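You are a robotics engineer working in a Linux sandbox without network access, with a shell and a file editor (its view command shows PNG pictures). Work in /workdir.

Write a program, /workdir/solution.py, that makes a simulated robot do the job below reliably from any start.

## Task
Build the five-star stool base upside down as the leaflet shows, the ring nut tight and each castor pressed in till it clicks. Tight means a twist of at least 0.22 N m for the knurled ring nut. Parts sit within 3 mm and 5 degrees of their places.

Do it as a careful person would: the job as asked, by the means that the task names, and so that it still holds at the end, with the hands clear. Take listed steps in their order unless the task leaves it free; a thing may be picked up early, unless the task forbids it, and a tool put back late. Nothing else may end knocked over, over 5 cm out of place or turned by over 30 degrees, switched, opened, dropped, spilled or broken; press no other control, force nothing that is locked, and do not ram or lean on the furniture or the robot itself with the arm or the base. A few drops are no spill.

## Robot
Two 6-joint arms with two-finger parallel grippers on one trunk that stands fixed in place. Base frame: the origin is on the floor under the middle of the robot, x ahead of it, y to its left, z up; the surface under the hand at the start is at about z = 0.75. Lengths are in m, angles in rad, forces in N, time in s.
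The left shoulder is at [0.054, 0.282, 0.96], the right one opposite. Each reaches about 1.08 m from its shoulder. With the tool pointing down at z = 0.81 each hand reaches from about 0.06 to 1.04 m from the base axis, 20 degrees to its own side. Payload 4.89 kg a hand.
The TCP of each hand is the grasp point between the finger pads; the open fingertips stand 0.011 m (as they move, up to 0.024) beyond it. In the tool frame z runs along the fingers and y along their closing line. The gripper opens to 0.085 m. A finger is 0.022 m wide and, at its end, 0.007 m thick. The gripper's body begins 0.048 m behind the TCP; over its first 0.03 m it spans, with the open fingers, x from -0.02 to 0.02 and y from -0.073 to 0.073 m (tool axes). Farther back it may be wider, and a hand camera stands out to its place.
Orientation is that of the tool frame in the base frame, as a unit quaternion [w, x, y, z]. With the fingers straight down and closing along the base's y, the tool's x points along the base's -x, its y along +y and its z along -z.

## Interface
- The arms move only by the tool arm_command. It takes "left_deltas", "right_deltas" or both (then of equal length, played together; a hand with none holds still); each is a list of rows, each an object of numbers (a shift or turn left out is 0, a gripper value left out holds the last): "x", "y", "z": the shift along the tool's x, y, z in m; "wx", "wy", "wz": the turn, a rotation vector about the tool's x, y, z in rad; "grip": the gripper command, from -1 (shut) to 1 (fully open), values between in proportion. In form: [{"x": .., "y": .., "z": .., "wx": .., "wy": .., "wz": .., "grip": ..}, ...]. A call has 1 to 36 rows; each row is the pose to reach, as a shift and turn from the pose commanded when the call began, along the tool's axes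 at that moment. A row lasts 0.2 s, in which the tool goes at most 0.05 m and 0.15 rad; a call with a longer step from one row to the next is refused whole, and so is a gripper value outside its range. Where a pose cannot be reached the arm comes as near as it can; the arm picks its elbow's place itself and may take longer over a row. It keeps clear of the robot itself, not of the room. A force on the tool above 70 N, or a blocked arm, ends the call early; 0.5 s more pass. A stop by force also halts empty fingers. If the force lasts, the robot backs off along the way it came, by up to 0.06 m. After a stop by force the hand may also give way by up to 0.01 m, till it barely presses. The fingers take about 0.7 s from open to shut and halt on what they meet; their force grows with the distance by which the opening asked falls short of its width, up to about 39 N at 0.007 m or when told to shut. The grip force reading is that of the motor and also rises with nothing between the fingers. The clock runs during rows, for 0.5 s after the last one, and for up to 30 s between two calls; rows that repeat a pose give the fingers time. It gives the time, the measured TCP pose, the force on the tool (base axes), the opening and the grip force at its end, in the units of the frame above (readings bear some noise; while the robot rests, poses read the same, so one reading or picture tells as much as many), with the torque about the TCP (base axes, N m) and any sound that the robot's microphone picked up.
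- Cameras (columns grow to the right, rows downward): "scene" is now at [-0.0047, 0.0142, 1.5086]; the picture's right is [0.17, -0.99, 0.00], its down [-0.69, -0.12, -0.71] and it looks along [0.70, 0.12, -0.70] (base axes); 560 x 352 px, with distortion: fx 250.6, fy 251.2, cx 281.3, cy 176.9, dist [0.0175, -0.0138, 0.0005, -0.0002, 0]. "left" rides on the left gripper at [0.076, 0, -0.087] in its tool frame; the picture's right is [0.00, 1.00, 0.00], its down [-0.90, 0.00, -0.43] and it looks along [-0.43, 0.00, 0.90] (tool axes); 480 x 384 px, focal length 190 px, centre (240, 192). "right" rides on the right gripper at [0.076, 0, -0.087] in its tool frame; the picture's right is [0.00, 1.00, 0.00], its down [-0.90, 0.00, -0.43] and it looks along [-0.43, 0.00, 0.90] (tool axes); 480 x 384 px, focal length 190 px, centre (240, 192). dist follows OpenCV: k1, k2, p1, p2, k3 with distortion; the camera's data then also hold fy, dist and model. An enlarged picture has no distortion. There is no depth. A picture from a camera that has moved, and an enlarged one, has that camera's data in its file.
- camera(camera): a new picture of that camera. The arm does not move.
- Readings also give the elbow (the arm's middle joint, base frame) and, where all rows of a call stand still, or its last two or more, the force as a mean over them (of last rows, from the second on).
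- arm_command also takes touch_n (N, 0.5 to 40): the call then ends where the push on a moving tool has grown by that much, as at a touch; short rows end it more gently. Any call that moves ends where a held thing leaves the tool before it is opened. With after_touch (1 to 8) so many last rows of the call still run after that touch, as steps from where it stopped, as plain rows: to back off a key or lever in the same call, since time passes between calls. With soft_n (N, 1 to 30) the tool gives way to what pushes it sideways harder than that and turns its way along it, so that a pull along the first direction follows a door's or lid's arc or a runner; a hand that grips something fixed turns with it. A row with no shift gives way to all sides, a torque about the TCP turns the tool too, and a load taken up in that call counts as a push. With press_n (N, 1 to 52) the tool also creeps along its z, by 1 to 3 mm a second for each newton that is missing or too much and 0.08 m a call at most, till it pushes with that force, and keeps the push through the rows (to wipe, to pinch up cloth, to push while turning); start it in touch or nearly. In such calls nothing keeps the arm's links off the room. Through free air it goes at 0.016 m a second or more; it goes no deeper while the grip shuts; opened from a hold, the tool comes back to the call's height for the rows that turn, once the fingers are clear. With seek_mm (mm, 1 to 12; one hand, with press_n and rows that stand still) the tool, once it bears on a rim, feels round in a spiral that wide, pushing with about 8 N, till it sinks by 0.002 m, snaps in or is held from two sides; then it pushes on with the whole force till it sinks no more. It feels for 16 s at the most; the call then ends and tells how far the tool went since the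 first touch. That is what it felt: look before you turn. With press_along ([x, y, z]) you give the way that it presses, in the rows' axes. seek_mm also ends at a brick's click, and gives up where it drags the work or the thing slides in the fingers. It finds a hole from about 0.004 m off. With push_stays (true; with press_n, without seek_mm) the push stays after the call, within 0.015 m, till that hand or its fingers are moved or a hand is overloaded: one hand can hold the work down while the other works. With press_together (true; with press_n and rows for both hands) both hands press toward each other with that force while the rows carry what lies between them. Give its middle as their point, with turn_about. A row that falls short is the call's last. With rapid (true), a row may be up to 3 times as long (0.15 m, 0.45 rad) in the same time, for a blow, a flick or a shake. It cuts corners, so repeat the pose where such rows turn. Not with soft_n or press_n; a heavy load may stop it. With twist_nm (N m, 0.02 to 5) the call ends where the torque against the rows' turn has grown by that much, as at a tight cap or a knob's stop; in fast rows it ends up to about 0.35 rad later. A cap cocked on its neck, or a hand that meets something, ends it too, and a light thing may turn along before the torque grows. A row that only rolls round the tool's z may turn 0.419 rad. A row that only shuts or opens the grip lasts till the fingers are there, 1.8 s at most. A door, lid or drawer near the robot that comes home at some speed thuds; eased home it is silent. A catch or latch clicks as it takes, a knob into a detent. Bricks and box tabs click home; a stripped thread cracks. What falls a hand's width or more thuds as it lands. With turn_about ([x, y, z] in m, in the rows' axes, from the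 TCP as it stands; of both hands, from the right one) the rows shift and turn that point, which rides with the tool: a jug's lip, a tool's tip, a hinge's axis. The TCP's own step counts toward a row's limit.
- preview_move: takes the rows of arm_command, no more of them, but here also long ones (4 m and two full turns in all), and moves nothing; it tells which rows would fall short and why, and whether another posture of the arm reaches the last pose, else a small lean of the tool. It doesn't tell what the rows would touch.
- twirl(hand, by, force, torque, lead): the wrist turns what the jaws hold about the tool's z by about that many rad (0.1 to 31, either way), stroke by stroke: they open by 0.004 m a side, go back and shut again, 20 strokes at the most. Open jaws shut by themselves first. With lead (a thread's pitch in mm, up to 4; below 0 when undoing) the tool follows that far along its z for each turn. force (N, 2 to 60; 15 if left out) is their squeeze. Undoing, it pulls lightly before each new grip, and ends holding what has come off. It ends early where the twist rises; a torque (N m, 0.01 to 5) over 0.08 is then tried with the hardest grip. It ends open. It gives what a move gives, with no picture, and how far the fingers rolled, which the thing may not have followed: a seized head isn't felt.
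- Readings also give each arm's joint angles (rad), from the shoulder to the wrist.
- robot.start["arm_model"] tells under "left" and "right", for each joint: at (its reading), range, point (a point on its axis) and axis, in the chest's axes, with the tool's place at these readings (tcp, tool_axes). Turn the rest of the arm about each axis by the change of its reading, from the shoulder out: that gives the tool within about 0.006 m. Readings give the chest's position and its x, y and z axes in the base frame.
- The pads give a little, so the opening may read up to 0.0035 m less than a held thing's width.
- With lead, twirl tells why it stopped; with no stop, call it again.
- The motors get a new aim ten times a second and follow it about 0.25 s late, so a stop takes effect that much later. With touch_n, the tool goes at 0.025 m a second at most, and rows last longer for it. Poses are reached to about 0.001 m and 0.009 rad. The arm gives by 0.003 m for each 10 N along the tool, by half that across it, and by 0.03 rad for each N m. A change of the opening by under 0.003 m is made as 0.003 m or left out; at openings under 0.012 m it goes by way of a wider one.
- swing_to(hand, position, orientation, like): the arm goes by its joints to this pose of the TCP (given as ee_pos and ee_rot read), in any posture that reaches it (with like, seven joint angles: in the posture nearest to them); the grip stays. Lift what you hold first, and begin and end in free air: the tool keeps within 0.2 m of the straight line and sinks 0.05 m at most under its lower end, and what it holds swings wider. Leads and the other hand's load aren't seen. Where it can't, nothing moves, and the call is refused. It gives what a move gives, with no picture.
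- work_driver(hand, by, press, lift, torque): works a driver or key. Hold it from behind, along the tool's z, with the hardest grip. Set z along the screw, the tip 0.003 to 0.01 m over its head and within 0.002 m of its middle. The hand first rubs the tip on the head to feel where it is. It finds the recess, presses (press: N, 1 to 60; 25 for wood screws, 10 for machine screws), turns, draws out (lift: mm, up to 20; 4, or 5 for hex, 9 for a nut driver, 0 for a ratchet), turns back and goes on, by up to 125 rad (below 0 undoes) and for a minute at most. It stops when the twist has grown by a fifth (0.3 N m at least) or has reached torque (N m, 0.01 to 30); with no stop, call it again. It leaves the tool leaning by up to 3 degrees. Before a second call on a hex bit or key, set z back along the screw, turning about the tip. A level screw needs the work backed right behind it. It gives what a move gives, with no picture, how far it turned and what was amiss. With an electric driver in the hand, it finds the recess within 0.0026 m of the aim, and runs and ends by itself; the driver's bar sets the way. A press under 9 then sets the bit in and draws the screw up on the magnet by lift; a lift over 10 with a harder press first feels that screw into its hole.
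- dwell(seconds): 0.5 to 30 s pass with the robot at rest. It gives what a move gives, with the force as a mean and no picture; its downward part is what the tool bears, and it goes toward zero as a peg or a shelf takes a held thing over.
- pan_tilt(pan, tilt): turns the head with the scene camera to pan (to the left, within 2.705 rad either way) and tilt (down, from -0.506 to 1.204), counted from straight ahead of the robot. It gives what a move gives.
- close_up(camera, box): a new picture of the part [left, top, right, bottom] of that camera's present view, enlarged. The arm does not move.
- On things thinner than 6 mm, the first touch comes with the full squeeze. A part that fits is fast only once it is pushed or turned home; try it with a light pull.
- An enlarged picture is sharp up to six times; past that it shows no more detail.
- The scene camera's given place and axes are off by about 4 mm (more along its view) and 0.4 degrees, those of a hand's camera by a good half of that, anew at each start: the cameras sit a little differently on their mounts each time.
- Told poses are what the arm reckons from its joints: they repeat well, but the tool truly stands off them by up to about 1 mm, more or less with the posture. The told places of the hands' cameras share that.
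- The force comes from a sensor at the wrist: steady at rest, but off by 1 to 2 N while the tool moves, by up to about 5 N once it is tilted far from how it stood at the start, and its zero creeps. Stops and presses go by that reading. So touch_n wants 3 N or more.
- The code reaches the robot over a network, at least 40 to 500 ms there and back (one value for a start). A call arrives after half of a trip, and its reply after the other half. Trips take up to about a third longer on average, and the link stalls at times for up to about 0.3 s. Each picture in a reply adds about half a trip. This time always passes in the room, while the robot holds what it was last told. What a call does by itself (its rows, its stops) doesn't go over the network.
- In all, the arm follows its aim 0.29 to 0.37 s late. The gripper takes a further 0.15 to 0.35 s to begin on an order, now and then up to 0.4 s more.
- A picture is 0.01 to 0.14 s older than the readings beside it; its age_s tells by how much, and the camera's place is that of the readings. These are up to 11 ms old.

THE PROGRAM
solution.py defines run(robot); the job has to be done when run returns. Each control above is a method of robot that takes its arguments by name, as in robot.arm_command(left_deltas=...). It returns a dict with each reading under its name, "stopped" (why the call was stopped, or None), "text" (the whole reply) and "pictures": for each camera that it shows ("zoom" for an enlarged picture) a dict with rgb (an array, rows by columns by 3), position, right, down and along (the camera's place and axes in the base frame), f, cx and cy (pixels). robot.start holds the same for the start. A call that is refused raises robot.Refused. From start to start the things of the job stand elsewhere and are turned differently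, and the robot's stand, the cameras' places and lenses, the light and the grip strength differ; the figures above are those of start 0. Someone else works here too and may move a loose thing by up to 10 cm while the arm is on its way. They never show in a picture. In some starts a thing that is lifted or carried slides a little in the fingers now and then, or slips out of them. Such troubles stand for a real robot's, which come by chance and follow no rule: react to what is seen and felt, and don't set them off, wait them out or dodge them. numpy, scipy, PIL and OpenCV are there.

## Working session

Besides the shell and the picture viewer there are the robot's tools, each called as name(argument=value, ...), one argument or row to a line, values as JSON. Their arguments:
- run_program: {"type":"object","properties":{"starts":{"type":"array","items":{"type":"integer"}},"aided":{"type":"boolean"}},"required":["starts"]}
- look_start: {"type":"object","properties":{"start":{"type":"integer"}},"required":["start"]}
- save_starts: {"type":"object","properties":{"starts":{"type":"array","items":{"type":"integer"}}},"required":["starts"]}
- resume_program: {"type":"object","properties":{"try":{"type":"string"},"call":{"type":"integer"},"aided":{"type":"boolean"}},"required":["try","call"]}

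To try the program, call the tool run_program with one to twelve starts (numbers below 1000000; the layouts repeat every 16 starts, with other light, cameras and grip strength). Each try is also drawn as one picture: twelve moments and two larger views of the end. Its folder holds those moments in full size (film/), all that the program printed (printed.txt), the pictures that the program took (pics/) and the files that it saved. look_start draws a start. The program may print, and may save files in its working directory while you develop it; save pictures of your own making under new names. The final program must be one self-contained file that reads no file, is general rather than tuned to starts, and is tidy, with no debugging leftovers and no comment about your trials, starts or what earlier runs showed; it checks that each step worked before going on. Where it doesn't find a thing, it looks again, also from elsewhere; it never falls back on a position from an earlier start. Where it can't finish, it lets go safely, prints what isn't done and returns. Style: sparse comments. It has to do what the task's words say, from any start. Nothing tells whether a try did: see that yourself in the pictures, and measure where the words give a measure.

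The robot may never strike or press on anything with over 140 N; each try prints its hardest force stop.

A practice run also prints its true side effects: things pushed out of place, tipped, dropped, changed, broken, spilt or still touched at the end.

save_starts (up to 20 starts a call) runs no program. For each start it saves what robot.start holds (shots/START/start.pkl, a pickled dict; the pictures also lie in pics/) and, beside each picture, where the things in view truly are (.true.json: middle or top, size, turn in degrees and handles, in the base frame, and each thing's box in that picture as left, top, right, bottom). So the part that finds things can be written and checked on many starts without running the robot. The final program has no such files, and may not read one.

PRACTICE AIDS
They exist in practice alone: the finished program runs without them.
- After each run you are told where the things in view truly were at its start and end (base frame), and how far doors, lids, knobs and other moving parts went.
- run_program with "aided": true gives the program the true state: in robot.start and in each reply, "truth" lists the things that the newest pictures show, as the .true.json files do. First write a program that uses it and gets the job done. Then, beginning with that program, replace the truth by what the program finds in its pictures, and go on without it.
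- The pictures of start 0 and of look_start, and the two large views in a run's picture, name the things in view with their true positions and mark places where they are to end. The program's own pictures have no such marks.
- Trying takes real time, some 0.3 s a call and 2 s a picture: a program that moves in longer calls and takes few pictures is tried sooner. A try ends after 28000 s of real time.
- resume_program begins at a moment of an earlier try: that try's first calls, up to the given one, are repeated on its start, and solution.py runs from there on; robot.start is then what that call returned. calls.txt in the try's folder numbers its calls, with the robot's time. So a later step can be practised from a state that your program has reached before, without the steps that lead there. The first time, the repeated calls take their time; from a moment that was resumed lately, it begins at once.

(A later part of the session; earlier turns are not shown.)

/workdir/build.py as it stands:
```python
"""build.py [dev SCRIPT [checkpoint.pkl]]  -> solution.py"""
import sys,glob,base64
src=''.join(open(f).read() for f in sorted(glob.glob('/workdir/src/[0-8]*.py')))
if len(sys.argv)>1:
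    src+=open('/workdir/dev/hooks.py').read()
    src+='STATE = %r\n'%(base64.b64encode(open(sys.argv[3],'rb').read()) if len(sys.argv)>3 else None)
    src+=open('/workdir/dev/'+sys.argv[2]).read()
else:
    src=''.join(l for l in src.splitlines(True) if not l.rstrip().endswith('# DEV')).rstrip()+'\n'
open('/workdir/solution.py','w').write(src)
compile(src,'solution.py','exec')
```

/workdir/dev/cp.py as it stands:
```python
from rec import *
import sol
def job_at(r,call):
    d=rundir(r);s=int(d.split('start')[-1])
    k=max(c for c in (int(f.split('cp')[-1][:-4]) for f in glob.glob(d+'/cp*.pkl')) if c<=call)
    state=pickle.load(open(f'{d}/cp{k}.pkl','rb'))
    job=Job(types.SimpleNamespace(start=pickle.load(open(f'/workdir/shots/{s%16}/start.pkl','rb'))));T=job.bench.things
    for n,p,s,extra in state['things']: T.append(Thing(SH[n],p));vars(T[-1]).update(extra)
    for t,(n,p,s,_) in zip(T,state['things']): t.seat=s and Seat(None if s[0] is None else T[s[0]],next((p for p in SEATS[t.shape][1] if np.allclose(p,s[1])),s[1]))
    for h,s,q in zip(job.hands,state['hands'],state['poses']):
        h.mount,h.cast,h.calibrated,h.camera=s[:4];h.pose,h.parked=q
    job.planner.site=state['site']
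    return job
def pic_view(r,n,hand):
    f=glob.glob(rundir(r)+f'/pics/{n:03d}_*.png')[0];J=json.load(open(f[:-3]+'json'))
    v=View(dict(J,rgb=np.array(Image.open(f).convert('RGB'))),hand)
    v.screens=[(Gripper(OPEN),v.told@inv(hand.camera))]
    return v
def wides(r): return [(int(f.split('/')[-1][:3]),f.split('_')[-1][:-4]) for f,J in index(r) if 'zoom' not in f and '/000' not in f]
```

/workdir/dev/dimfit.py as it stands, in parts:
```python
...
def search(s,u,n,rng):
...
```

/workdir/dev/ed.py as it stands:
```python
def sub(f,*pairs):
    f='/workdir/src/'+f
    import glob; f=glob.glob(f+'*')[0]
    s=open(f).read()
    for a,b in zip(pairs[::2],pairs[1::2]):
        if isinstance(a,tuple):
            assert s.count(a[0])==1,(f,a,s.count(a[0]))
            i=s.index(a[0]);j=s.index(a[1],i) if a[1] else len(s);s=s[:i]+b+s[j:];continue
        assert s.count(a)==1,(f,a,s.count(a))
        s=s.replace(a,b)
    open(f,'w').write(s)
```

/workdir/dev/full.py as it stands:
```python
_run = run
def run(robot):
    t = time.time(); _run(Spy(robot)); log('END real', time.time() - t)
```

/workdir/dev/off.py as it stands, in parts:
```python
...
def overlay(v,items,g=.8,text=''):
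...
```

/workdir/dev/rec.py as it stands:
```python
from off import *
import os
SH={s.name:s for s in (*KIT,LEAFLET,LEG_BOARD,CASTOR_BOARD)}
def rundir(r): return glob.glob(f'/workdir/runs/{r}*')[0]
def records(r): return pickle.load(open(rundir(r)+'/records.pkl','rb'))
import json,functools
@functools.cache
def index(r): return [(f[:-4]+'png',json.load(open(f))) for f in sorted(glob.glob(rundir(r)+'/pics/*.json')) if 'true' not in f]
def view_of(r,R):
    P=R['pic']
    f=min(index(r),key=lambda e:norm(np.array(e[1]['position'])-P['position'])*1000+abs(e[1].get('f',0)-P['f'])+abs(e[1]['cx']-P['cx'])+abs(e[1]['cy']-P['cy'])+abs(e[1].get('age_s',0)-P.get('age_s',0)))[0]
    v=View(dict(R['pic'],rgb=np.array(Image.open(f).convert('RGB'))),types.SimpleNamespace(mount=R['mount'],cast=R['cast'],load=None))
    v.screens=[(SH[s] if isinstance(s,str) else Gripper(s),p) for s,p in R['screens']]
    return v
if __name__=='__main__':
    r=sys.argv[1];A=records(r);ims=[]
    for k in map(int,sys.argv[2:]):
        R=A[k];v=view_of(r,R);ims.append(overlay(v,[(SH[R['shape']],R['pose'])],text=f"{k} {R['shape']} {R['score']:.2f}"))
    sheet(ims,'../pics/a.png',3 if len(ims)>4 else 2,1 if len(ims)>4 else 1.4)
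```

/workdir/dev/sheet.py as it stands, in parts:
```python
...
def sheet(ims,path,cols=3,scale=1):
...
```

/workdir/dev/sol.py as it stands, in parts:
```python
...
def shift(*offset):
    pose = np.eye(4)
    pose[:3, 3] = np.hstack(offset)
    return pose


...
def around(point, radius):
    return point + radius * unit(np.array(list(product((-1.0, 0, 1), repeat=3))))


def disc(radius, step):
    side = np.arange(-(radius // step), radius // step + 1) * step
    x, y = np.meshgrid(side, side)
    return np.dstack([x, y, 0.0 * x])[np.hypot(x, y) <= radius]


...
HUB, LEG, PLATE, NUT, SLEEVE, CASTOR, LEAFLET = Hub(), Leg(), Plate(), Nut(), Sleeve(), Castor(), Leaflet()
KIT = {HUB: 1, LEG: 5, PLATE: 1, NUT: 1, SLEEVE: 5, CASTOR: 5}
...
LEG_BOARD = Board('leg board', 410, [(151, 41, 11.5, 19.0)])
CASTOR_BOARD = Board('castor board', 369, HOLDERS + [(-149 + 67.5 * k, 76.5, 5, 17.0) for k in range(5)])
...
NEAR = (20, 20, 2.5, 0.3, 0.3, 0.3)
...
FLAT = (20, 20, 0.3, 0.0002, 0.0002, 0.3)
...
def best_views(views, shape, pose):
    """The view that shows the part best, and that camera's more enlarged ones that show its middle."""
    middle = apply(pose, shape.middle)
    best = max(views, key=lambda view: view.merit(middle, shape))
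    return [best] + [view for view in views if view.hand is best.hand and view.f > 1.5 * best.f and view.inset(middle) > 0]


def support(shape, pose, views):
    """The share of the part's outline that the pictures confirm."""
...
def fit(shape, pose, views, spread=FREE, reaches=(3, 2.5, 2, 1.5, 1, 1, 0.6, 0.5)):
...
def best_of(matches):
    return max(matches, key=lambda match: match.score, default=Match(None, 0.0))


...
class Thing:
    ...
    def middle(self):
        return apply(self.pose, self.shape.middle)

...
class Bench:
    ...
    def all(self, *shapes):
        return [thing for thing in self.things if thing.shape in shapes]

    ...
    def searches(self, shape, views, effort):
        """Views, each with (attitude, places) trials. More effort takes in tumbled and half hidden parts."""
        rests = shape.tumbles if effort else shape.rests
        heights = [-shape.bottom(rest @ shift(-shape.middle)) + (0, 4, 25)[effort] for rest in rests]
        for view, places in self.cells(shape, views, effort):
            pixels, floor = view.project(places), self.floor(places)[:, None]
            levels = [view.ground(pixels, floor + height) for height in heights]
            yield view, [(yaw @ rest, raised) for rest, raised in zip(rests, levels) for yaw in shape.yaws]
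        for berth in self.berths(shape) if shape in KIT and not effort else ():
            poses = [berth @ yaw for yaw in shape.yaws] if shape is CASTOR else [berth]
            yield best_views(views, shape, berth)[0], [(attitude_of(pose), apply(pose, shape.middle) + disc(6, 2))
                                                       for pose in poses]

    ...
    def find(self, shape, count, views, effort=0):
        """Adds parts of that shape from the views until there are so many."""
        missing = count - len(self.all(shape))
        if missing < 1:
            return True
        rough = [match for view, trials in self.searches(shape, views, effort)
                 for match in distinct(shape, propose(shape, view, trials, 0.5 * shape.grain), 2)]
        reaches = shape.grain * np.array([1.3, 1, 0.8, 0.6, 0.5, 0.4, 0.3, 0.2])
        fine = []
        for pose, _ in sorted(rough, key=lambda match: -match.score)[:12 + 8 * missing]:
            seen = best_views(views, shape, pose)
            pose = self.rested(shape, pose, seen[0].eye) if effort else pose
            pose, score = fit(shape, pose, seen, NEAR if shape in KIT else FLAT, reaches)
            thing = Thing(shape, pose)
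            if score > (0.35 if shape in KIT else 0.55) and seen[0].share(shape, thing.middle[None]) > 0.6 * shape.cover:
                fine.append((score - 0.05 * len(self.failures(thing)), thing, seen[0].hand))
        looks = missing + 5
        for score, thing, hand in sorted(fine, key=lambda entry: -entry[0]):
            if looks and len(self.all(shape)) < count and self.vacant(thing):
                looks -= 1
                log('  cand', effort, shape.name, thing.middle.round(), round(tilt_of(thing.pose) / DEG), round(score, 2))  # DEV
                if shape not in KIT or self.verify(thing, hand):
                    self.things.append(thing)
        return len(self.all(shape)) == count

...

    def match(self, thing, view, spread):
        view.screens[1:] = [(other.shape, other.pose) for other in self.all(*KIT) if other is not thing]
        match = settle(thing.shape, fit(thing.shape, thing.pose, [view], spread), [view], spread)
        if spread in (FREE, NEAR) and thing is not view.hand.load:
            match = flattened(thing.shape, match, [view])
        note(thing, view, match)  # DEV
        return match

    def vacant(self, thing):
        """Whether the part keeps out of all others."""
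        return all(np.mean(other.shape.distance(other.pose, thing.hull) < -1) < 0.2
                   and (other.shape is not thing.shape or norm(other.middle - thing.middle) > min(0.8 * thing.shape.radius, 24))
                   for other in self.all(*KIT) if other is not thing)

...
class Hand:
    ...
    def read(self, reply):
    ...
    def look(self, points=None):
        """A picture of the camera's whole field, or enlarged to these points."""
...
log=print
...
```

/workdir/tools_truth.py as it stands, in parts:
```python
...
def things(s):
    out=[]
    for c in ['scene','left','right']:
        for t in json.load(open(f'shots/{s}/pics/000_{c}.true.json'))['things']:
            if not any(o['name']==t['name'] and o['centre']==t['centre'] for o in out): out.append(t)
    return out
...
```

run_program(
  starts=[40,42,44,47,38,36],
)

```text
start 40: the program ran to its end; ended at 117 s after 68 calls; force stops 0; side effects: none; picture: runs/020_start40/film.png
truly, at the start (base frame, m): slotted hub middle [0.76, 0.262, 0.783], turned 96.0 degrees; aluminium leg middle [0.632, 0.628, 0.777], turned -90.0 degrees; nylon sleeve middle [0.554, 0.023, 0.76], turned -105.0 degrees; aluminium leg middle [0.688, 0.628, 0.777], turned -90.0 degrees; nylon sleeve middle [0.649, 0.052, 0.762], turned 20.0 degrees; aluminium leg middle [0.744, 0.628, 0.777], turned -90.0 degrees; nylon sleeve middle [0.722, 0.0, 0.771], turned -82.0 degrees; aluminium leg middle [0.8, 0.629, 0.777], turned -90.0 degrees; nylon sleeve middle [0.85, 0.099, 0.762], turned -14.0 degrees; aluminium leg middle [0.856, 0.629, 0.777], turned -90.0 degrees; nylon sleeve middle [0.89, 0.03, 0.771], turned 171.0 degrees; retaining plate middle [1.011, 0.683, 0.765], turned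 100.0 degrees; push-in castor middle [0.549, -0.072, 0.778], turned -11.0 degrees; push-in castor middle [0.639, -0.043, 0.783], turned 8.0 degrees; push-in castor middle [0.723, -0.139, 0.783], turned 25.0 degrees; push-in castor middle [0.819, -0.063, 0.803], turned -90.0 degrees
truly, at the end (base frame, m): slotted hub middle [0.76, 0.262, 0.783], turned 96.0 degrees; aluminium leg middle [0.632, 0.628, 0.777], turned -90.0 degrees; nylon sleeve middle [0.554, 0.023, 0.76], turned -105.0 degrees; aluminium leg middle [0.688, 0.628, 0.777], turned -90.0 degrees; nylon sleeve middle [0.649, 0.052, 0.762], turned 20.0 degrees; aluminium leg middle [0.744, 0.628, 0.777], turned -90.0 degrees; nylon sleeve middle [0.722, 0.0, 0.771], turned -82.0 degrees; aluminium leg middle [0.8, 0.629, 0.777], turned -90.0 degrees; nylon sleeve middle [0.85, 0.099, 0.762], turned -14.0 degrees; aluminium leg middle [0.856, 0.629, 0.777], turned -90.0 degrees; nylon sleeve middle [0.89, 0.03, 0.771], turned 171.0 degrees; retaining plate middle [1.011, 0.683, 0.765], turned 100.0 degrees; push-in castor middle [0.549, -0.072, 0.778], turned -11.0 degrees; push-in castor middle [0.639, -0.043, 0.783], turned 8.0 degrees; push-in castor middle [0.723, -0.139, 0.783], turned 25.0 degrees; push-in castor middle [0.819, -0.063, 0.803], turned -90.0 degrees

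start 42: the program ran to its end; ended at 132 s after 69 calls; force stops 0; side effects: none; picture: runs/020_start42/film.png
truly, at the start (base frame, m): slotted hub middle [0.744, 0.226, 0.783], turned -132.0 degrees; aluminium leg middle [0.61, 0.553, 0.777], turned -88.0 degrees; nylon sleeve middle [0.587, -0.039, 0.771], turned 32.0 degrees; aluminium leg middle [0.666, 0.554, 0.777], turned -88.0 degrees; nylon sleeve middle [0.684, -0.01, 0.771], turned -143.0 degrees; aluminium leg middle [0.722, 0.556, 0.777], turned -88.0 degrees; nylon sleeve middle [0.728, -0.112, 0.771], turned -81.0 degrees; aluminium leg middle [0.778, 0.557, 0.777], turned -88.0 degrees; nylon sleeve middle [0.838, 0.074, 0.762], turned 136.0 degrees; aluminium leg middle [0.834, 0.559, 0.777], turned -88.0 degrees; nylon sleeve middle [0.859, -0.068, 0.771], turned 54.0 degrees; retaining plate middle [0.924, 0.607, 0.767], turned -88.0 degrees; push-in castor middle [0.574, -0.241, 0.777], turned 131.0 degrees; push-in castor middle [0.618, -0.118, 0.783], turned 52.0 degrees; push-in castor middle [0.741, -0.199, 0.783], turned -7.0 degrees; push-in castor middle [1.001, -0.118, 0.774], turned 81.0 degrees
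truly, at the end (base frame, m): slotted hub middle [0.744, 0.226, 0.783], turned -132.0 degrees; aluminium leg middle [0.61, 0.553, 0.777], turned -88.0 degrees; nylon sleeve middle [0.587, -0.039, 0.771], turned 32.0 degrees; aluminium leg middle [0.666, 0.554, 0.777], turned -88.0 degrees; nylon sleeve middle [0.684, -0.01, 0.771], turned -143.0 degrees; aluminium leg middle [0.722, 0.556, 0.777], turned -88.0 degrees; nylon sleeve middle [0.728, -0.112, 0.771], turned -81.0 degrees; aluminium leg middle [0.778, 0.557, 0.777], turned -88.0 degrees; nylon sleeve middle [0.838, 0.074, 0.762], turned 136.0 degrees; aluminium leg middle [0.834, 0.559, 0.777], turned -88.0 degrees; nylon sleeve middle [0.859, -0.068, 0.771], turned 54.0 degrees; retaining plate middle [0.924, 0.607, 0.767], turned -88.0 degrees; push-in castor middle [0.574, -0.241, 0.777], turned 131.0 degrees; push-in castor middle [0.618, -0.118, 0.783], turned 52.0 degrees; push-in castor middle [0.741, -0.199, 0.783], turned -7.0 degrees; push-in castor middle [1.001, -0.118, 0.774], turned 81.0 degrees

start 44: the program ran to its end; ended at 136 s after 68 calls; force stops 0; side effects: none; picture: runs/020_start44/film.png
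truly, at the start (base frame, m): slotted hub middle [0.79, 0.138, 0.783], turned -25.0 degrees; aluminium leg middle [0.607, 0.475, 0.777], turned -90.0 degrees; nylon sleeve middle [0.607, -0.183, 0.771], turned -74.0 degrees; aluminium leg middle [0.663, 0.476, 0.777], turned -90.0 degrees; nylon sleeve middle [0.773, -0.072, 0.76], turned 157.0 degrees; aluminium leg middle [0.719, 0.476, 0.777], turned -90.0 degrees; nylon sleeve middle [0.567, -0.106, 0.762], turned -33.0 degrees; aluminium leg middle [0.775, 0.476, 0.777], turned -90.0 degrees; aluminium leg middle [0.831, 0.477, 0.777], turned -90.0 degrees; nylon sleeve middle [0.836, -0.118, 0.771], turned 51.0 degrees; retaining plate middle [0.922, 0.523, 0.767], turned -90.0 degrees; push-in castor middle [0.565, -0.301, 0.782], turned -22.0 degrees; push-in castor middle [0.751, -0.213, 0.783], turned -169.0 degrees; push-in castor middle [0.754, -0.307, 0.783], turned 12.0 degrees; push-in castor middle [0.82, -0.213, 0.803], turned -90.0 degrees; push-in castor middle [0.946, -0.242, 0.783], turned -103.0 degrees
truly, at the end (base frame, m): slotted hub middle [0.79, 0.138, 0.783], turned -25.0 degrees; aluminium leg middle [0.607, 0.475, 0.777], turned -90.0 degrees; nylon sleeve middle [0.607, -0.183, 0.771], turned -74.0 degrees; aluminium leg middle [0.663, 0.476, 0.777], turned -90.0 degrees; nylon sleeve middle [0.773, -0.072, 0.76], turned 157.0 degrees; aluminium leg middle [0.719, 0.476, 0.777], turned -90.0 degrees; nylon sleeve middle [0.567, -0.106, 0.762], turned -33.0 degrees; aluminium leg middle [0.775, 0.476, 0.777], turned -90.0 degrees; nylon sleeve middle [0.988, -0.115, 0.762], turned -104.0 degrees; aluminium leg middle [0.831, 0.477, 0.777], turned -90.0 degrees; nylon sleeve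 middle [0.836, -0.118, 0.771], turned 51.0 degrees; retaining plate middle [0.922, 0.523, 0.767], turned -90.0 degrees; push-in castor middle [0.565, -0.301, 0.782], turned -22.0 degrees; push-in castor middle [0.751, -0.213, 0.783], turned -169.0 degrees; push-in castor middle [0.754, -0.307, 0.783], turned 12.0 degrees; push-in castor middle [0.82, -0.213, 0.803], turned -90.0 degrees

start 47: the program ran to its end; ended at 128 s after 69 calls; force stops 0; side effects: none; picture: runs/020_start47/film.png
truly, at the start (base frame, m): slotted hub middle [0.746, 0.217, 0.783], turned -163.0 degrees; aluminium leg middle [0.607, 0.574, 0.777], turned -90.0 degrees; nylon sleeve middle [0.646, 0.022, 0.759], turned 180.0 degrees; aluminium leg middle [0.663, 0.574, 0.777], turned -90.0 degrees; nylon sleeve middle [0.621, -0.122, 0.771], turned -1.0 degrees; aluminium leg middle [0.719, 0.574, 0.777], turned -90.0 degrees; nylon sleeve middle [0.595, -0.032, 0.771], turned -178.0 degrees; aluminium leg middle [0.775, 0.574, 0.777], turned -90.0 degrees; nylon sleeve middle [0.865, 0.067, 0.762], turned -16.0 degrees; aluminium leg middle [0.831, 0.574, 0.777], turned -90.0 degrees; nylon sleeve middle [0.907, 0.013, 0.762], turned -147.0 degrees; retaining plate middle [0.922, 0.62, 0.767], turned -90.0 degrees; push-in castor middle [0.57, -0.202, 0.783], turned -135.0 degrees; push-in castor middle [0.716, -0.1, 0.783], turned 150.0 degrees; push-in castor middle [0.74, -0.199, 0.783], turned 55.0 degrees; push-in castor middle [0.876, -0.139, 0.783], turned -147.0 degrees
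truly, at the end (base frame, m): slotted hub middle [0.746, 0.217, 0.783], turned -163.0 degrees; aluminium leg middle [0.607, 0.574, 0.777], turned -90.0 degrees; nylon sleeve middle [0.646, 0.022, 0.759], turned 180.0 degrees; aluminium leg middle [0.663, 0.574, 0.777], turned -90.0 degrees; nylon sleeve middle [0.621, -0.122, 0.771], turned -1.0 degrees; aluminium leg middle [0.719, 0.574, 0.777], turned -90.0 degrees; nylon sleeve middle [0.595, -0.032, 0.771], turned -178.0 degrees; aluminium leg middle [0.775, 0.574, 0.777], turned -90.0 degrees; nylon sleeve middle [0.865, 0.067, 0.762], turned -16.0 degrees; aluminium leg middle [0.831, 0.574, 0.777], turned -90.0 degrees; nylon sleeve middle [0.907, 0.013, 0.762], turned -147.0 degrees; retaining plate middle [0.922, 0.62, 0.767], turned -90.0 degrees; push-in castor middle [0.57, -0.202, 0.783], turned -135.0 degrees; push-in castor middle [0.716, -0.1, 0.783], turned 150.0 degrees; push-in castor middle [0.74, -0.199, 0.783], turned 55.0 degrees; push-in castor middle [0.876, -0.139, 0.783], turned -147.0 degrees

start 38: the program ran to its end; ended at 125 s after 69 calls; force stops 0; side effects: none; picture: runs/020_start38/film.png
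truly, at the start (base frame, m): slotted hub middle [0.774, 0.265, 0.783], turned 127.0 degrees; aluminium leg middle [0.627, 0.544, 0.777], turned -86.0 degrees; nylon sleeve middle [0.629, -0.051, 0.771], turned -111.0 degrees; aluminium leg middle [0.683, 0.548, 0.777], turned -86.0 degrees; nylon sleeve middle [0.594, -0.137, 0.771], turned -3.0 degrees; aluminium leg middle [0.739, 0.552, 0.777], turned -86.0 degrees; nylon sleeve middle [0.758, -0.118, 0.771], turned 51.0 degrees; aluminium leg middle [0.795, 0.556, 0.777], turned -86.0 degrees; nylon sleeve middle [0.983, -0.009, 0.762], turned 146.0 degrees; aluminium leg middle [0.851, 0.559, 0.777], turned -86.0 degrees; nylon sleeve middle [0.951, -0.109, 0.759], turned -151.0 degrees; retaining plate middle [0.938, 0.611, 0.767], turned -86.0 degrees; push-in castor middle [0.607, -0.198, 0.803], turned -86.0 degrees; push-in castor middle [0.672, -0.121, 0.803], turned -86.0 degrees; push-in castor middle [0.738, -0.199, 0.783], turned 33.0 degrees; push-in castor middle [0.812, -0.111, 0.803], turned -86.0 degrees
truly, at the end (base frame, m): slotted hub middle [0.774, 0.265, 0.783], turned 127.0 degrees; aluminium leg middle [0.627, 0.544, 0.777], turned -86.0 degrees; nylon sleeve middle [0.629, -0.051, 0.771], turned -111.0 degrees; aluminium leg middle [0.683, 0.548, 0.777], turned -86.0 degrees; nylon sleeve middle [0.594, -0.137, 0.771], turned -3.0 degrees; aluminium leg middle [0.739, 0.552, 0.777], turned -86.0 degrees; nylon sleeve middle [0.758, -0.118, 0.771], turned 51.0 degrees; aluminium leg middle [0.795, 0.556, 0.777], turned -86.0 degrees; nylon sleeve middle [0.983, -0.009, 0.762], turned 146.0 degrees; aluminium leg middle [0.851, 0.559, 0.777], turned -86.0 degrees; nylon sleeve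 middle [0.951, -0.109, 0.759], turned -151.0 degrees; retaining plate middle [0.938, 0.611, 0.767], turned -86.0 degrees; push-in castor middle [0.607, -0.198, 0.803], turned -86.0 degrees; push-in castor middle [0.672, -0.121, 0.803], turned -86.0 degrees; push-in castor middle [0.738, -0.199, 0.783], turned 33.0 degrees; push-in castor middle [0.812, -0.111, 0.803], turned -86.0 degrees

start 36: the program ran to its end; ended at 122 s after 68 calls; force stops 0; side effects: none; picture: runs/020_start36/film.png
truly, at the start (base frame, m): slotted hub middle [0.722, 0.17, 0.783], turned 45.0 degrees; aluminium leg middle [0.631, 0.547, 0.777], turned -87.0 degrees; nylon sleeve middle [0.647, -0.109, 0.771], turned -91.0 degrees; aluminium leg middle [0.687, 0.55, 0.777], turned -87.0 degrees; nylon sleeve middle [0.736, -0.064, 0.771], turned -96.0 degrees; aluminium leg middle [0.743, 0.553, 0.777], turned -87.0 degrees; nylon sleeve middle [0.728, 0.01, 0.759], turned -175.0 degrees; aluminium leg middle [0.799, 0.557, 0.777], turned -87.0 degrees; nylon sleeve middle [0.976, -0.074, 0.762], turned 18.0 degrees; aluminium leg middle [0.855, 0.56, 0.777], turned -87.0 degrees; nylon sleeve middle [0.841, -0.027, 0.771], turned 49.0 degrees; retaining plate middle [0.943, 0.611, 0.767], turned -87.0 degrees; push-in castor middle [0.595, -0.209, 0.783], turned -14.0 degrees; push-in castor middle [0.713, -0.13, 0.785], turned 36.0 degrees; push-in castor middle [0.795, -0.203, 0.783], turned -1.0 degrees; push-in castor middle [0.866, -0.117, 0.785], turned 175.0 degrees
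truly, at the end (base frame, m): slotted hub middle [0.722, 0.17, 0.783], turned 45.0 degrees; aluminium leg middle [0.631, 0.547, 0.777], turned -87.0 degrees; nylon sleeve middle [0.647, -0.109, 0.771], turned -91.0 degrees; aluminium leg middle [0.687, 0.55, 0.777], turned -87.0 degrees; nylon sleeve middle [0.736, -0.064, 0.771], turned -96.0 degrees; aluminium leg middle [0.743, 0.553, 0.777], turned -87.0 degrees; nylon sleeve middle [0.728, 0.01, 0.759], turned -175.0 degrees; aluminium leg middle [0.799, 0.557, 0.777], turned -87.0 degrees; nylon sleeve middle [0.976, -0.074, 0.762], turned 18.0 degrees; aluminium leg middle [0.855, 0.56, 0.777], turned -87.0 degrees; nylon sleeve middle [0.841, -0.027, 0.771], turned 49.0 degrees; retaining plate middle [0.943, 0.611, 0.767], turned -87.0 degrees; push-in castor middle [0.595, -0.209, 0.783], turned -14.0 degrees; push-in castor middle [0.713, -0.13, 0.785], turned 36.0 degrees; push-in castor middle [0.795, -0.203, 0.783], turned -1.0 degrees; push-in castor middle [0.866, -0.117, 0.785], turned 175.0 degrees
```

```bash
cd /workdir && cat > cands.py <<'EOF'
import sys,glob,re
for d in sorted(sum((glob.glob(f'runs/{a}*') for a in sys.argv[1:]),[])):
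    L=open(d+'/log.txt').read().split('\n');out=[];last=None
    for i,l in enumerate(L):
        m=re.search(r'cand (\d) (.*) \[(.*)\] (\d+) (\S+)',l)
        if m:
            z=re.search(r'see#(\d+) .*? (\d\.\d+) moved',L[i+1])
            if m[2]!=last: out.append('|'+m[2][:3]);last=m[2]
            out.append(('' if m[1]=='0' else 'E'+m[1])+m[5][1:]+(f'>{z[2][1:]}'+(f'#{z[1]}' if float(z[2])<.72 else '') if z else ''))
        elif re.search('HAVE|SETBACK|END|mount',l): out.append('\n   '+l[:130])
    print(d,' '.join(out))
EOF
python3 cands.py 020
```

```text
runs/020_start36 |leg .92 |cas .73 |lea .88 |hub .88>.93 |cas .84>.86 .82>.81 .72>.78 
   [26 t49 c19] mount right [-0.91  1.66  1.88] [ 0.05 -0.02 -0.06] 0.84 [ 589.95 -164.72  783.47] 
   [37 t80 c20] mount left [ 0.8  -1.09  1.32] [-0.24  0.15  0.06] 0.95 [724.85 166.57 749.16] |leg .92 |cas .73 |lea .89 |leg .89>.89 .85>.84 .85>.82 .82>.9 .79>.87 |hub .85>.9 |cas .83>.84 .82>.81 .76>.77 .74>.82 .5>.76 |ret .92>.96 |rin .9>.91 |sle .93>.93 .91>.84 .87>.88 .82>.86 .74>.74 
   [68 t91 c49] HAVE [1, 5, 1, 1, 5, 5, 1] 
   [68 t91 c49] END real 194.18
runs/020_start38 |leg .93 |cas .77 |lea .96 |hub .88>.93 |cas .96>.95 .87>.92 .86>.89 
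   [26 t49 c17] mount right [-1.2  -0.5   0.79] [-0.22 -0.07 -0.1 ] 0.95 [ 606.4  -180.07  761.95] 
   [37 t78 c18] mount left [1.68 0.48 0.28] [-0.17 -0.09 -0.05] 0.96 [777.65 267.88 749.55] |leg .94 |cas .78 |lea .94 |leg .84>.77 .84>.8 .84>.85 .82>.87 .77>.84 |hub .9>.91 |cas .92>.91 .86>.9 .84>.9 .71>.85 .68>.81 |ret .93>.95 |rin .89>.9 |sle .96>.92 .94>.97 .88>.85 .85>.9 .65>.81 .64>.71#30 
   [69 t90 c48] HAVE [1, 5, 1, 1, 5, 5, 1] 
   [69 t90 c48] END real 207.83
runs/020_start40 |leg .84 |cas .78 |lea .91 |hub .94>.94 |cas .84>.89 .8>.85 .74>.86 
   [26 t47 c18] mount right [-1.76  3.65 -1.02] [-0.04  0.04 -0.06] 0.91 [ 692.24 -107.8   784.09] 
   [37 t78 c19] mount left [ 2.05 -1.6  -2.1 ] [0.02 0.18 0.01] 0.97 [764.1  262.33 749.87] |leg .84 |cas .76 |lea .95 |leg .89>.78 .85>.85 .83>.82 .83>.91 .81>.85 |hub .95>.93 |cas .88>.91 .8>.88 .78>.87 .76>.85 .74>.8 |ret .89>.92 |rin .88>.9 |sle .95>.86 .88>.86 .85>.92 .81>.87 .77>.82 
   [68 t89 c46] HAVE [1, 5, 1, 1, 5, 5, 1] 
   [68 t89 c46] END real 204.58
runs/020_start42 |leg .98 |cas .84 |lea .94 |hub .94>.96 |cas .84>.89 .8>.84 .76>.85 
   [26 t52 c18] mount right [-2.08  1.25  1.36] [-0.12 -0.15  0.02] 0.88 [ 730.93 -156.24  783.65] 
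   [37 t83 c19] mount left [ 1.44 -0.82  1.7 ] [-0.08  0.14  0.03] 0.95 [740.78 229.28 750.43] |leg .96 |cas .87 |lea .93 |leg .88>.9 .86>.89 .84>.81 .84>.85 .84>.83 |hub .93>.93 |cas .84>.87 .83>.83 .83>.9 .81>.82 .57>.57#22 .49>.85 |ret .92>.94 |rin .9>.9 |sle .92>.88 .91>.96 .86>.86 .85>.9 .84>.86 
   [69 t96 c49] HAVE [1, 5, 1, 1, 5, 5, 1] 
   [69 t96 c49] END real 212.25
runs/020_start44 |leg .98 |cas .79 |lea .97 |hub .96>.97 |cas .84>.86 .84>.91 .79>.84 
   [26 t54 c17] mount right [-0.91 -0.32 -0.78] [-0.11  0.01  0.07] 0.88 [ 730.19 -269.3   783.9 ] 
   [37 t87 c19] mount left [2.55 1.68 5.76] [-0.12  0.2   0.01] 0.97 [788.44 134.67 750.61] |leg .96 |cas .59 |lea .94 |leg .9>.89 .86>.93 .82>.84 .78>.83 .72>.83 |hub .93>.97 |cas .83>.91 .82>.87 .76>.82 .74>.83 .5>.81 |ret .95>.96 |rin .93>.96 |sle .95>.97 .95>.95 .9>.83 .85>.91 .82>.87 
   [68 t100 c46] HAVE [1, 5, 1, 1, 5, 5, 1] 
   [68 t100 c46] END real 194.9
runs/020_start47 |leg .96 |cas .85 |lea .96 |hub .94>.97 |cas .76>.87 .7>.85 .68>.78 
   [26 t51 c18] mount right [-2.08  0.48 -0.79] [ 0.09  0.03 -0.09] 0.92 [ 709.11 -144.18  783.44] 
   [37 t82 c19] mount left [ 1.99 -2.83  5.57] [-0.04 -0.14  0.02] 0.96 [744.11 221.97 749.56] |leg .94 |cas .83 |lea .96 |leg .93>.93 .87>.89 .86>.85 .83>.86 .64>.94 |hub .95>.94 |cas .81>.86 .76>.88 .71>.79 .68>.83 .52>.61#22 .52>.79 |ret .95>.96 |rin .91>.93 |sle .96>.96 .96>.98 .86>.9 .81>.9 .79>.85 
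   [69 t94 c47] HAVE [1, 5, 1, 1, 5, 5, 1] 
   [69 t94 c47] END real 206.93
```

```bash
cd /workdir/dev && export OMP_NUM_THREADS=1 OPENBLAS_NUM_THREADS=1 && grep "board" ../runs/020_start44/log.txt; cat > t2.py <<'EOF'
from cp import *
ims=[]
for r,k in ('020_start42',22),('020_start42',23),('020_start47',22),('020_start47',23),('020_start38',30):
    R=records(r)[k];v=view_of(r,R);ims.append(overlay(v,[(SH[R['shape']],R['pose'])],text=f"{k} {R['shape']} {R['score']:.2f}"))
r='020_start44';job=job_at(r,99);n,h=wides(r)[3];print(wides(r))
v=pic_view(r,n,job.right);ims.append(overlay(v,[(t.shape,t.pose) for t in job.bench.all(CASTOR_BOARD)]))
sheet(ims,'/workdir/pics/a.png',3,1)
EOF
python3 t2.py
```

```text
[12 t8 c2]   cand 0 leg board [766. 472. 759.] 0 0.98
[12 t8 c3]   cand 0 castor board [ 759. -215.  759.] 0 0.79
[50 t100 c20]   cand 0 leg board [772. 476. 759.] 0 0.96
[50 t100 c21]   cand 0 castor board [ 752. -216.  759.] 0 0.59
[(2, 'left'), (9, 'right'), (52, 'left'), (61, 'right')]
```

View /workdir/pics/a.png

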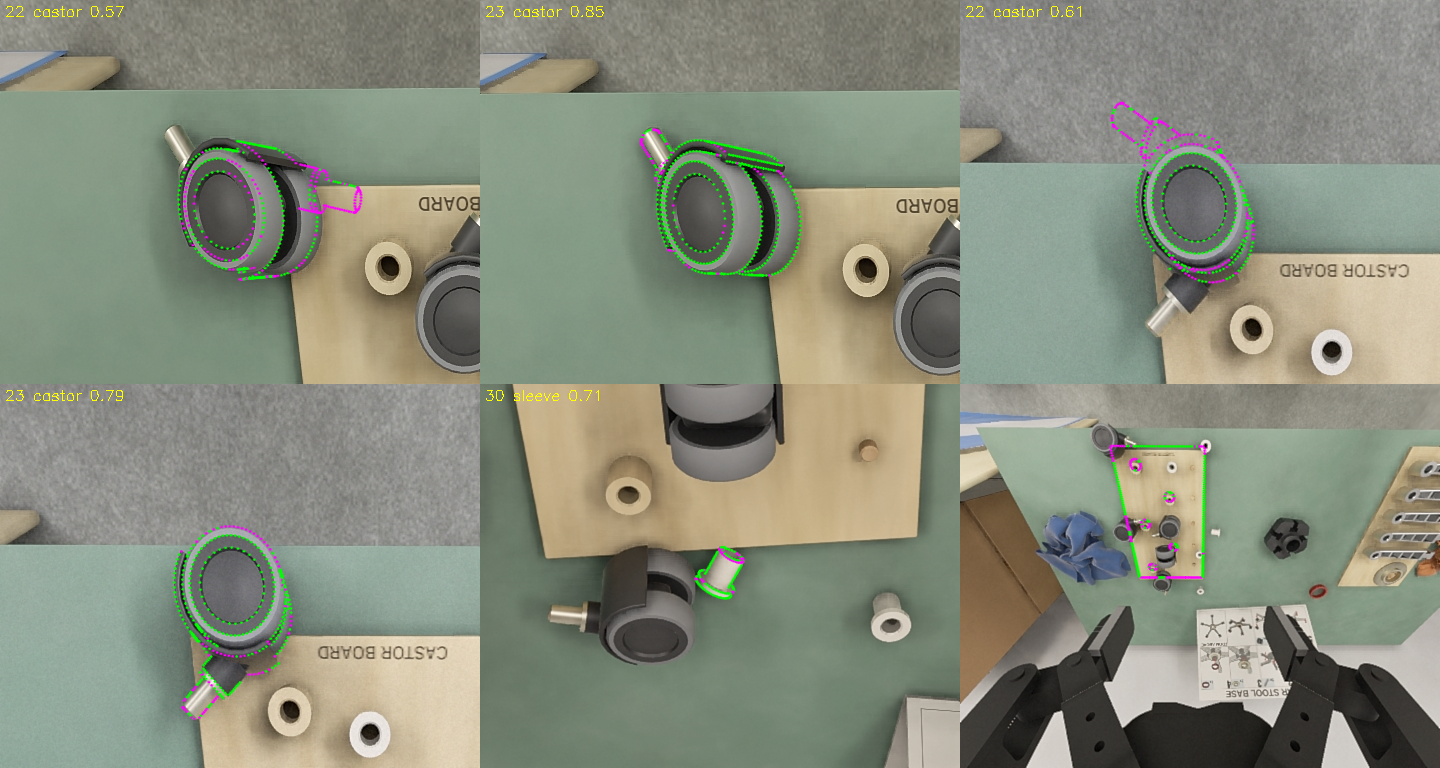

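```bash
cd /workdir/dev && export OMP_NUM_THREADS=1 OPENBLAS_NUM_THREADS=1 && cat > e1.py <<'EOF'
from ed import sub
sub('40',"if shape in KIT and not effort else ():","if shape in KIT else ():",
"thing, seen[0].hand))","thing, seen[0]))","for score, thing, hand in sorted","for score, thing, view in sorted",
('''                if shape not in KIT or self.verify''','    def match'),'''                thing.pose, score = self.refine(thing, view)
                if score > ((0.7, 0.66, 0.62)[effort] if shape in KIT else 0.6) and self.vacant(thing):
                    self.things.append(thing)
        return len(self.all(shape)) == count

    def refine(self, thing, view):
        """A closer match of a new find; that of a part is from an enlarged picture."""
        if thing.shape in KIT:
            return self.match(thing, view.hand.look(around(thing.middle, thing.shape.radius + 20)), NEAR)
        return best_of(fit(thing.shape, shift(step) @ thing.pose, [view], FLAT) for step in disc(9, 6))

''')
EOF
python3 e1.py; cat > t2.py <<'EOF'
from cp import *
sol.log=lambda *a:None
for r in sorted(glob.glob('/workdir/runs/0[12][089]_*')):
    r=r.split('/')[-1]
    if r[:3]=='010':continue
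    job=job_at(r,99);b=job.bench;o=[]
    for pair in wides(r)[:2],wides(r)[2:4]:
        W=[pic_view(r,n,job.left if h=='left' else job.right) for n,h in pair];b.things=[]
        for sh in LEG_BOARD,CASTOR_BOARD,LEAFLET:
            b.find(sh,1,W);t=b.things[-1];o.append(f'{t.middle[:2].round()} {support(sh,t.pose,best_views(W,sh,t.pose)):.2f}')
    print(r,*o)
EOF
python3 t2.py; cd ..; python3 build.py dev full.py
```

```text
018_start16 [772. 524.] 0.97 [ 749. -164.] 0.73 [1086.  266.] 0.96 [772. 525.] 0.95 [ 749. -164.] 0.73 [1086.  266.] 0.95
018_start18 [771. 475.] 0.97 [ 760. -216.] 0.75 [1092.  118.] 0.94 [771. 475.] 0.97 [ 759. -216.] 0.73 [1092.  117.] 0.92
018_start20 [794. 554.] 0.91 [ 751. -124.] 0.79 [1076.  169.] 0.91 [794. 554.] 0.93 [ 751. -124.] 0.75 [1075.  172.] 0.91
018_start21 [784. 454.] 0.93 [ 759. -216.] 0.78 [1087.  195.] 0.88 [784. 454.] 0.93 [ 759. -216.] 0.74 [1084.  197.] 0.87
019_start20 [795. 553.] 0.91 [ 751. -125.] 0.77 [1076.  169.] 0.91 [794. 554.] 0.90 [ 750. -125.] 0.76 [1075.  169.] 0.91
019_start21 [785. 454.] 0.94 [ 759. -216.] 0.79 [1089.  194.] 0.88 [785. 454.] 0.93 [ 760. -216.] 0.78 [1085.  197.] 0.83
019_start22 [791. 555.] 0.93 [ 751. -118.] 0.80 [1091.  217.] 0.95 [790. 555.] 0.92 [ 751. -118.] 0.77 [1090.  218.] 0.95
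019_start23 [771. 525.] 0.97 [ 759. -165.] 0.82 [1070.   78.] 0.93 [772. 525.] 0.98 [ 760. -165.] 0.81 [1071.   79.] 0.95
019_start24 [796. 629.] 0.85 [759. -62.] 0.79 [1063.  245.] 0.90 [791. 628.] 0.86 [759. -63.] 0.76 [1063.  245.] 0.93
019_start25 [756. 571.] 0.84 [ 759. -114.] 0.85 [1078.  181.] 0.85 [756. 572.] 0.86 [ 759. -114.] 0.80 [1082.  185.] 0.95
020_start36 [795. 556.] 0.93 [ 752. -123.] 0.72 [1077.  171.] 0.87 [795. 556.] 0.92 [ 752. -123.] 0.73 [1079.  172.] 0.91
020_start38 [791. 556.] 0.93 [ 752. -117.] 0.77 [1092.  219.] 0.96 [791. 557.] 0.94 [ 752. -117.] 0.78 [1092.  220.] 0.94
020_start40 [797. 629.] 0.84 [760. -64.] 0.77 [1064.  246.] 0.92 [797. 629.] 0.84 [761. -64.] 0.76 [1064.  246.] 0.95
020_start42 [775. 558.] 0.97 [ 759. -115.] 0.84 [1042.  194.] 0.95 [775. 558.] 0.96 [ 759. -115.] 0.87 [1042.  193.] 0.93
020_start44 [772. 476.] 0.98 [ 760. -216.] 0.79 [1096.   81.] 0.96 [772. 476.] 0.96 [ 759. -216.] 0.80 [1096.   80.] 0.94
020_start47 [771. 576.] 0.93 [ 761. -114.] 0.84 [1059.  236.] 0.96 [770. 576.] 0.93 [ 761. -115.] 0.83 [1059.  236.] 0.96
```

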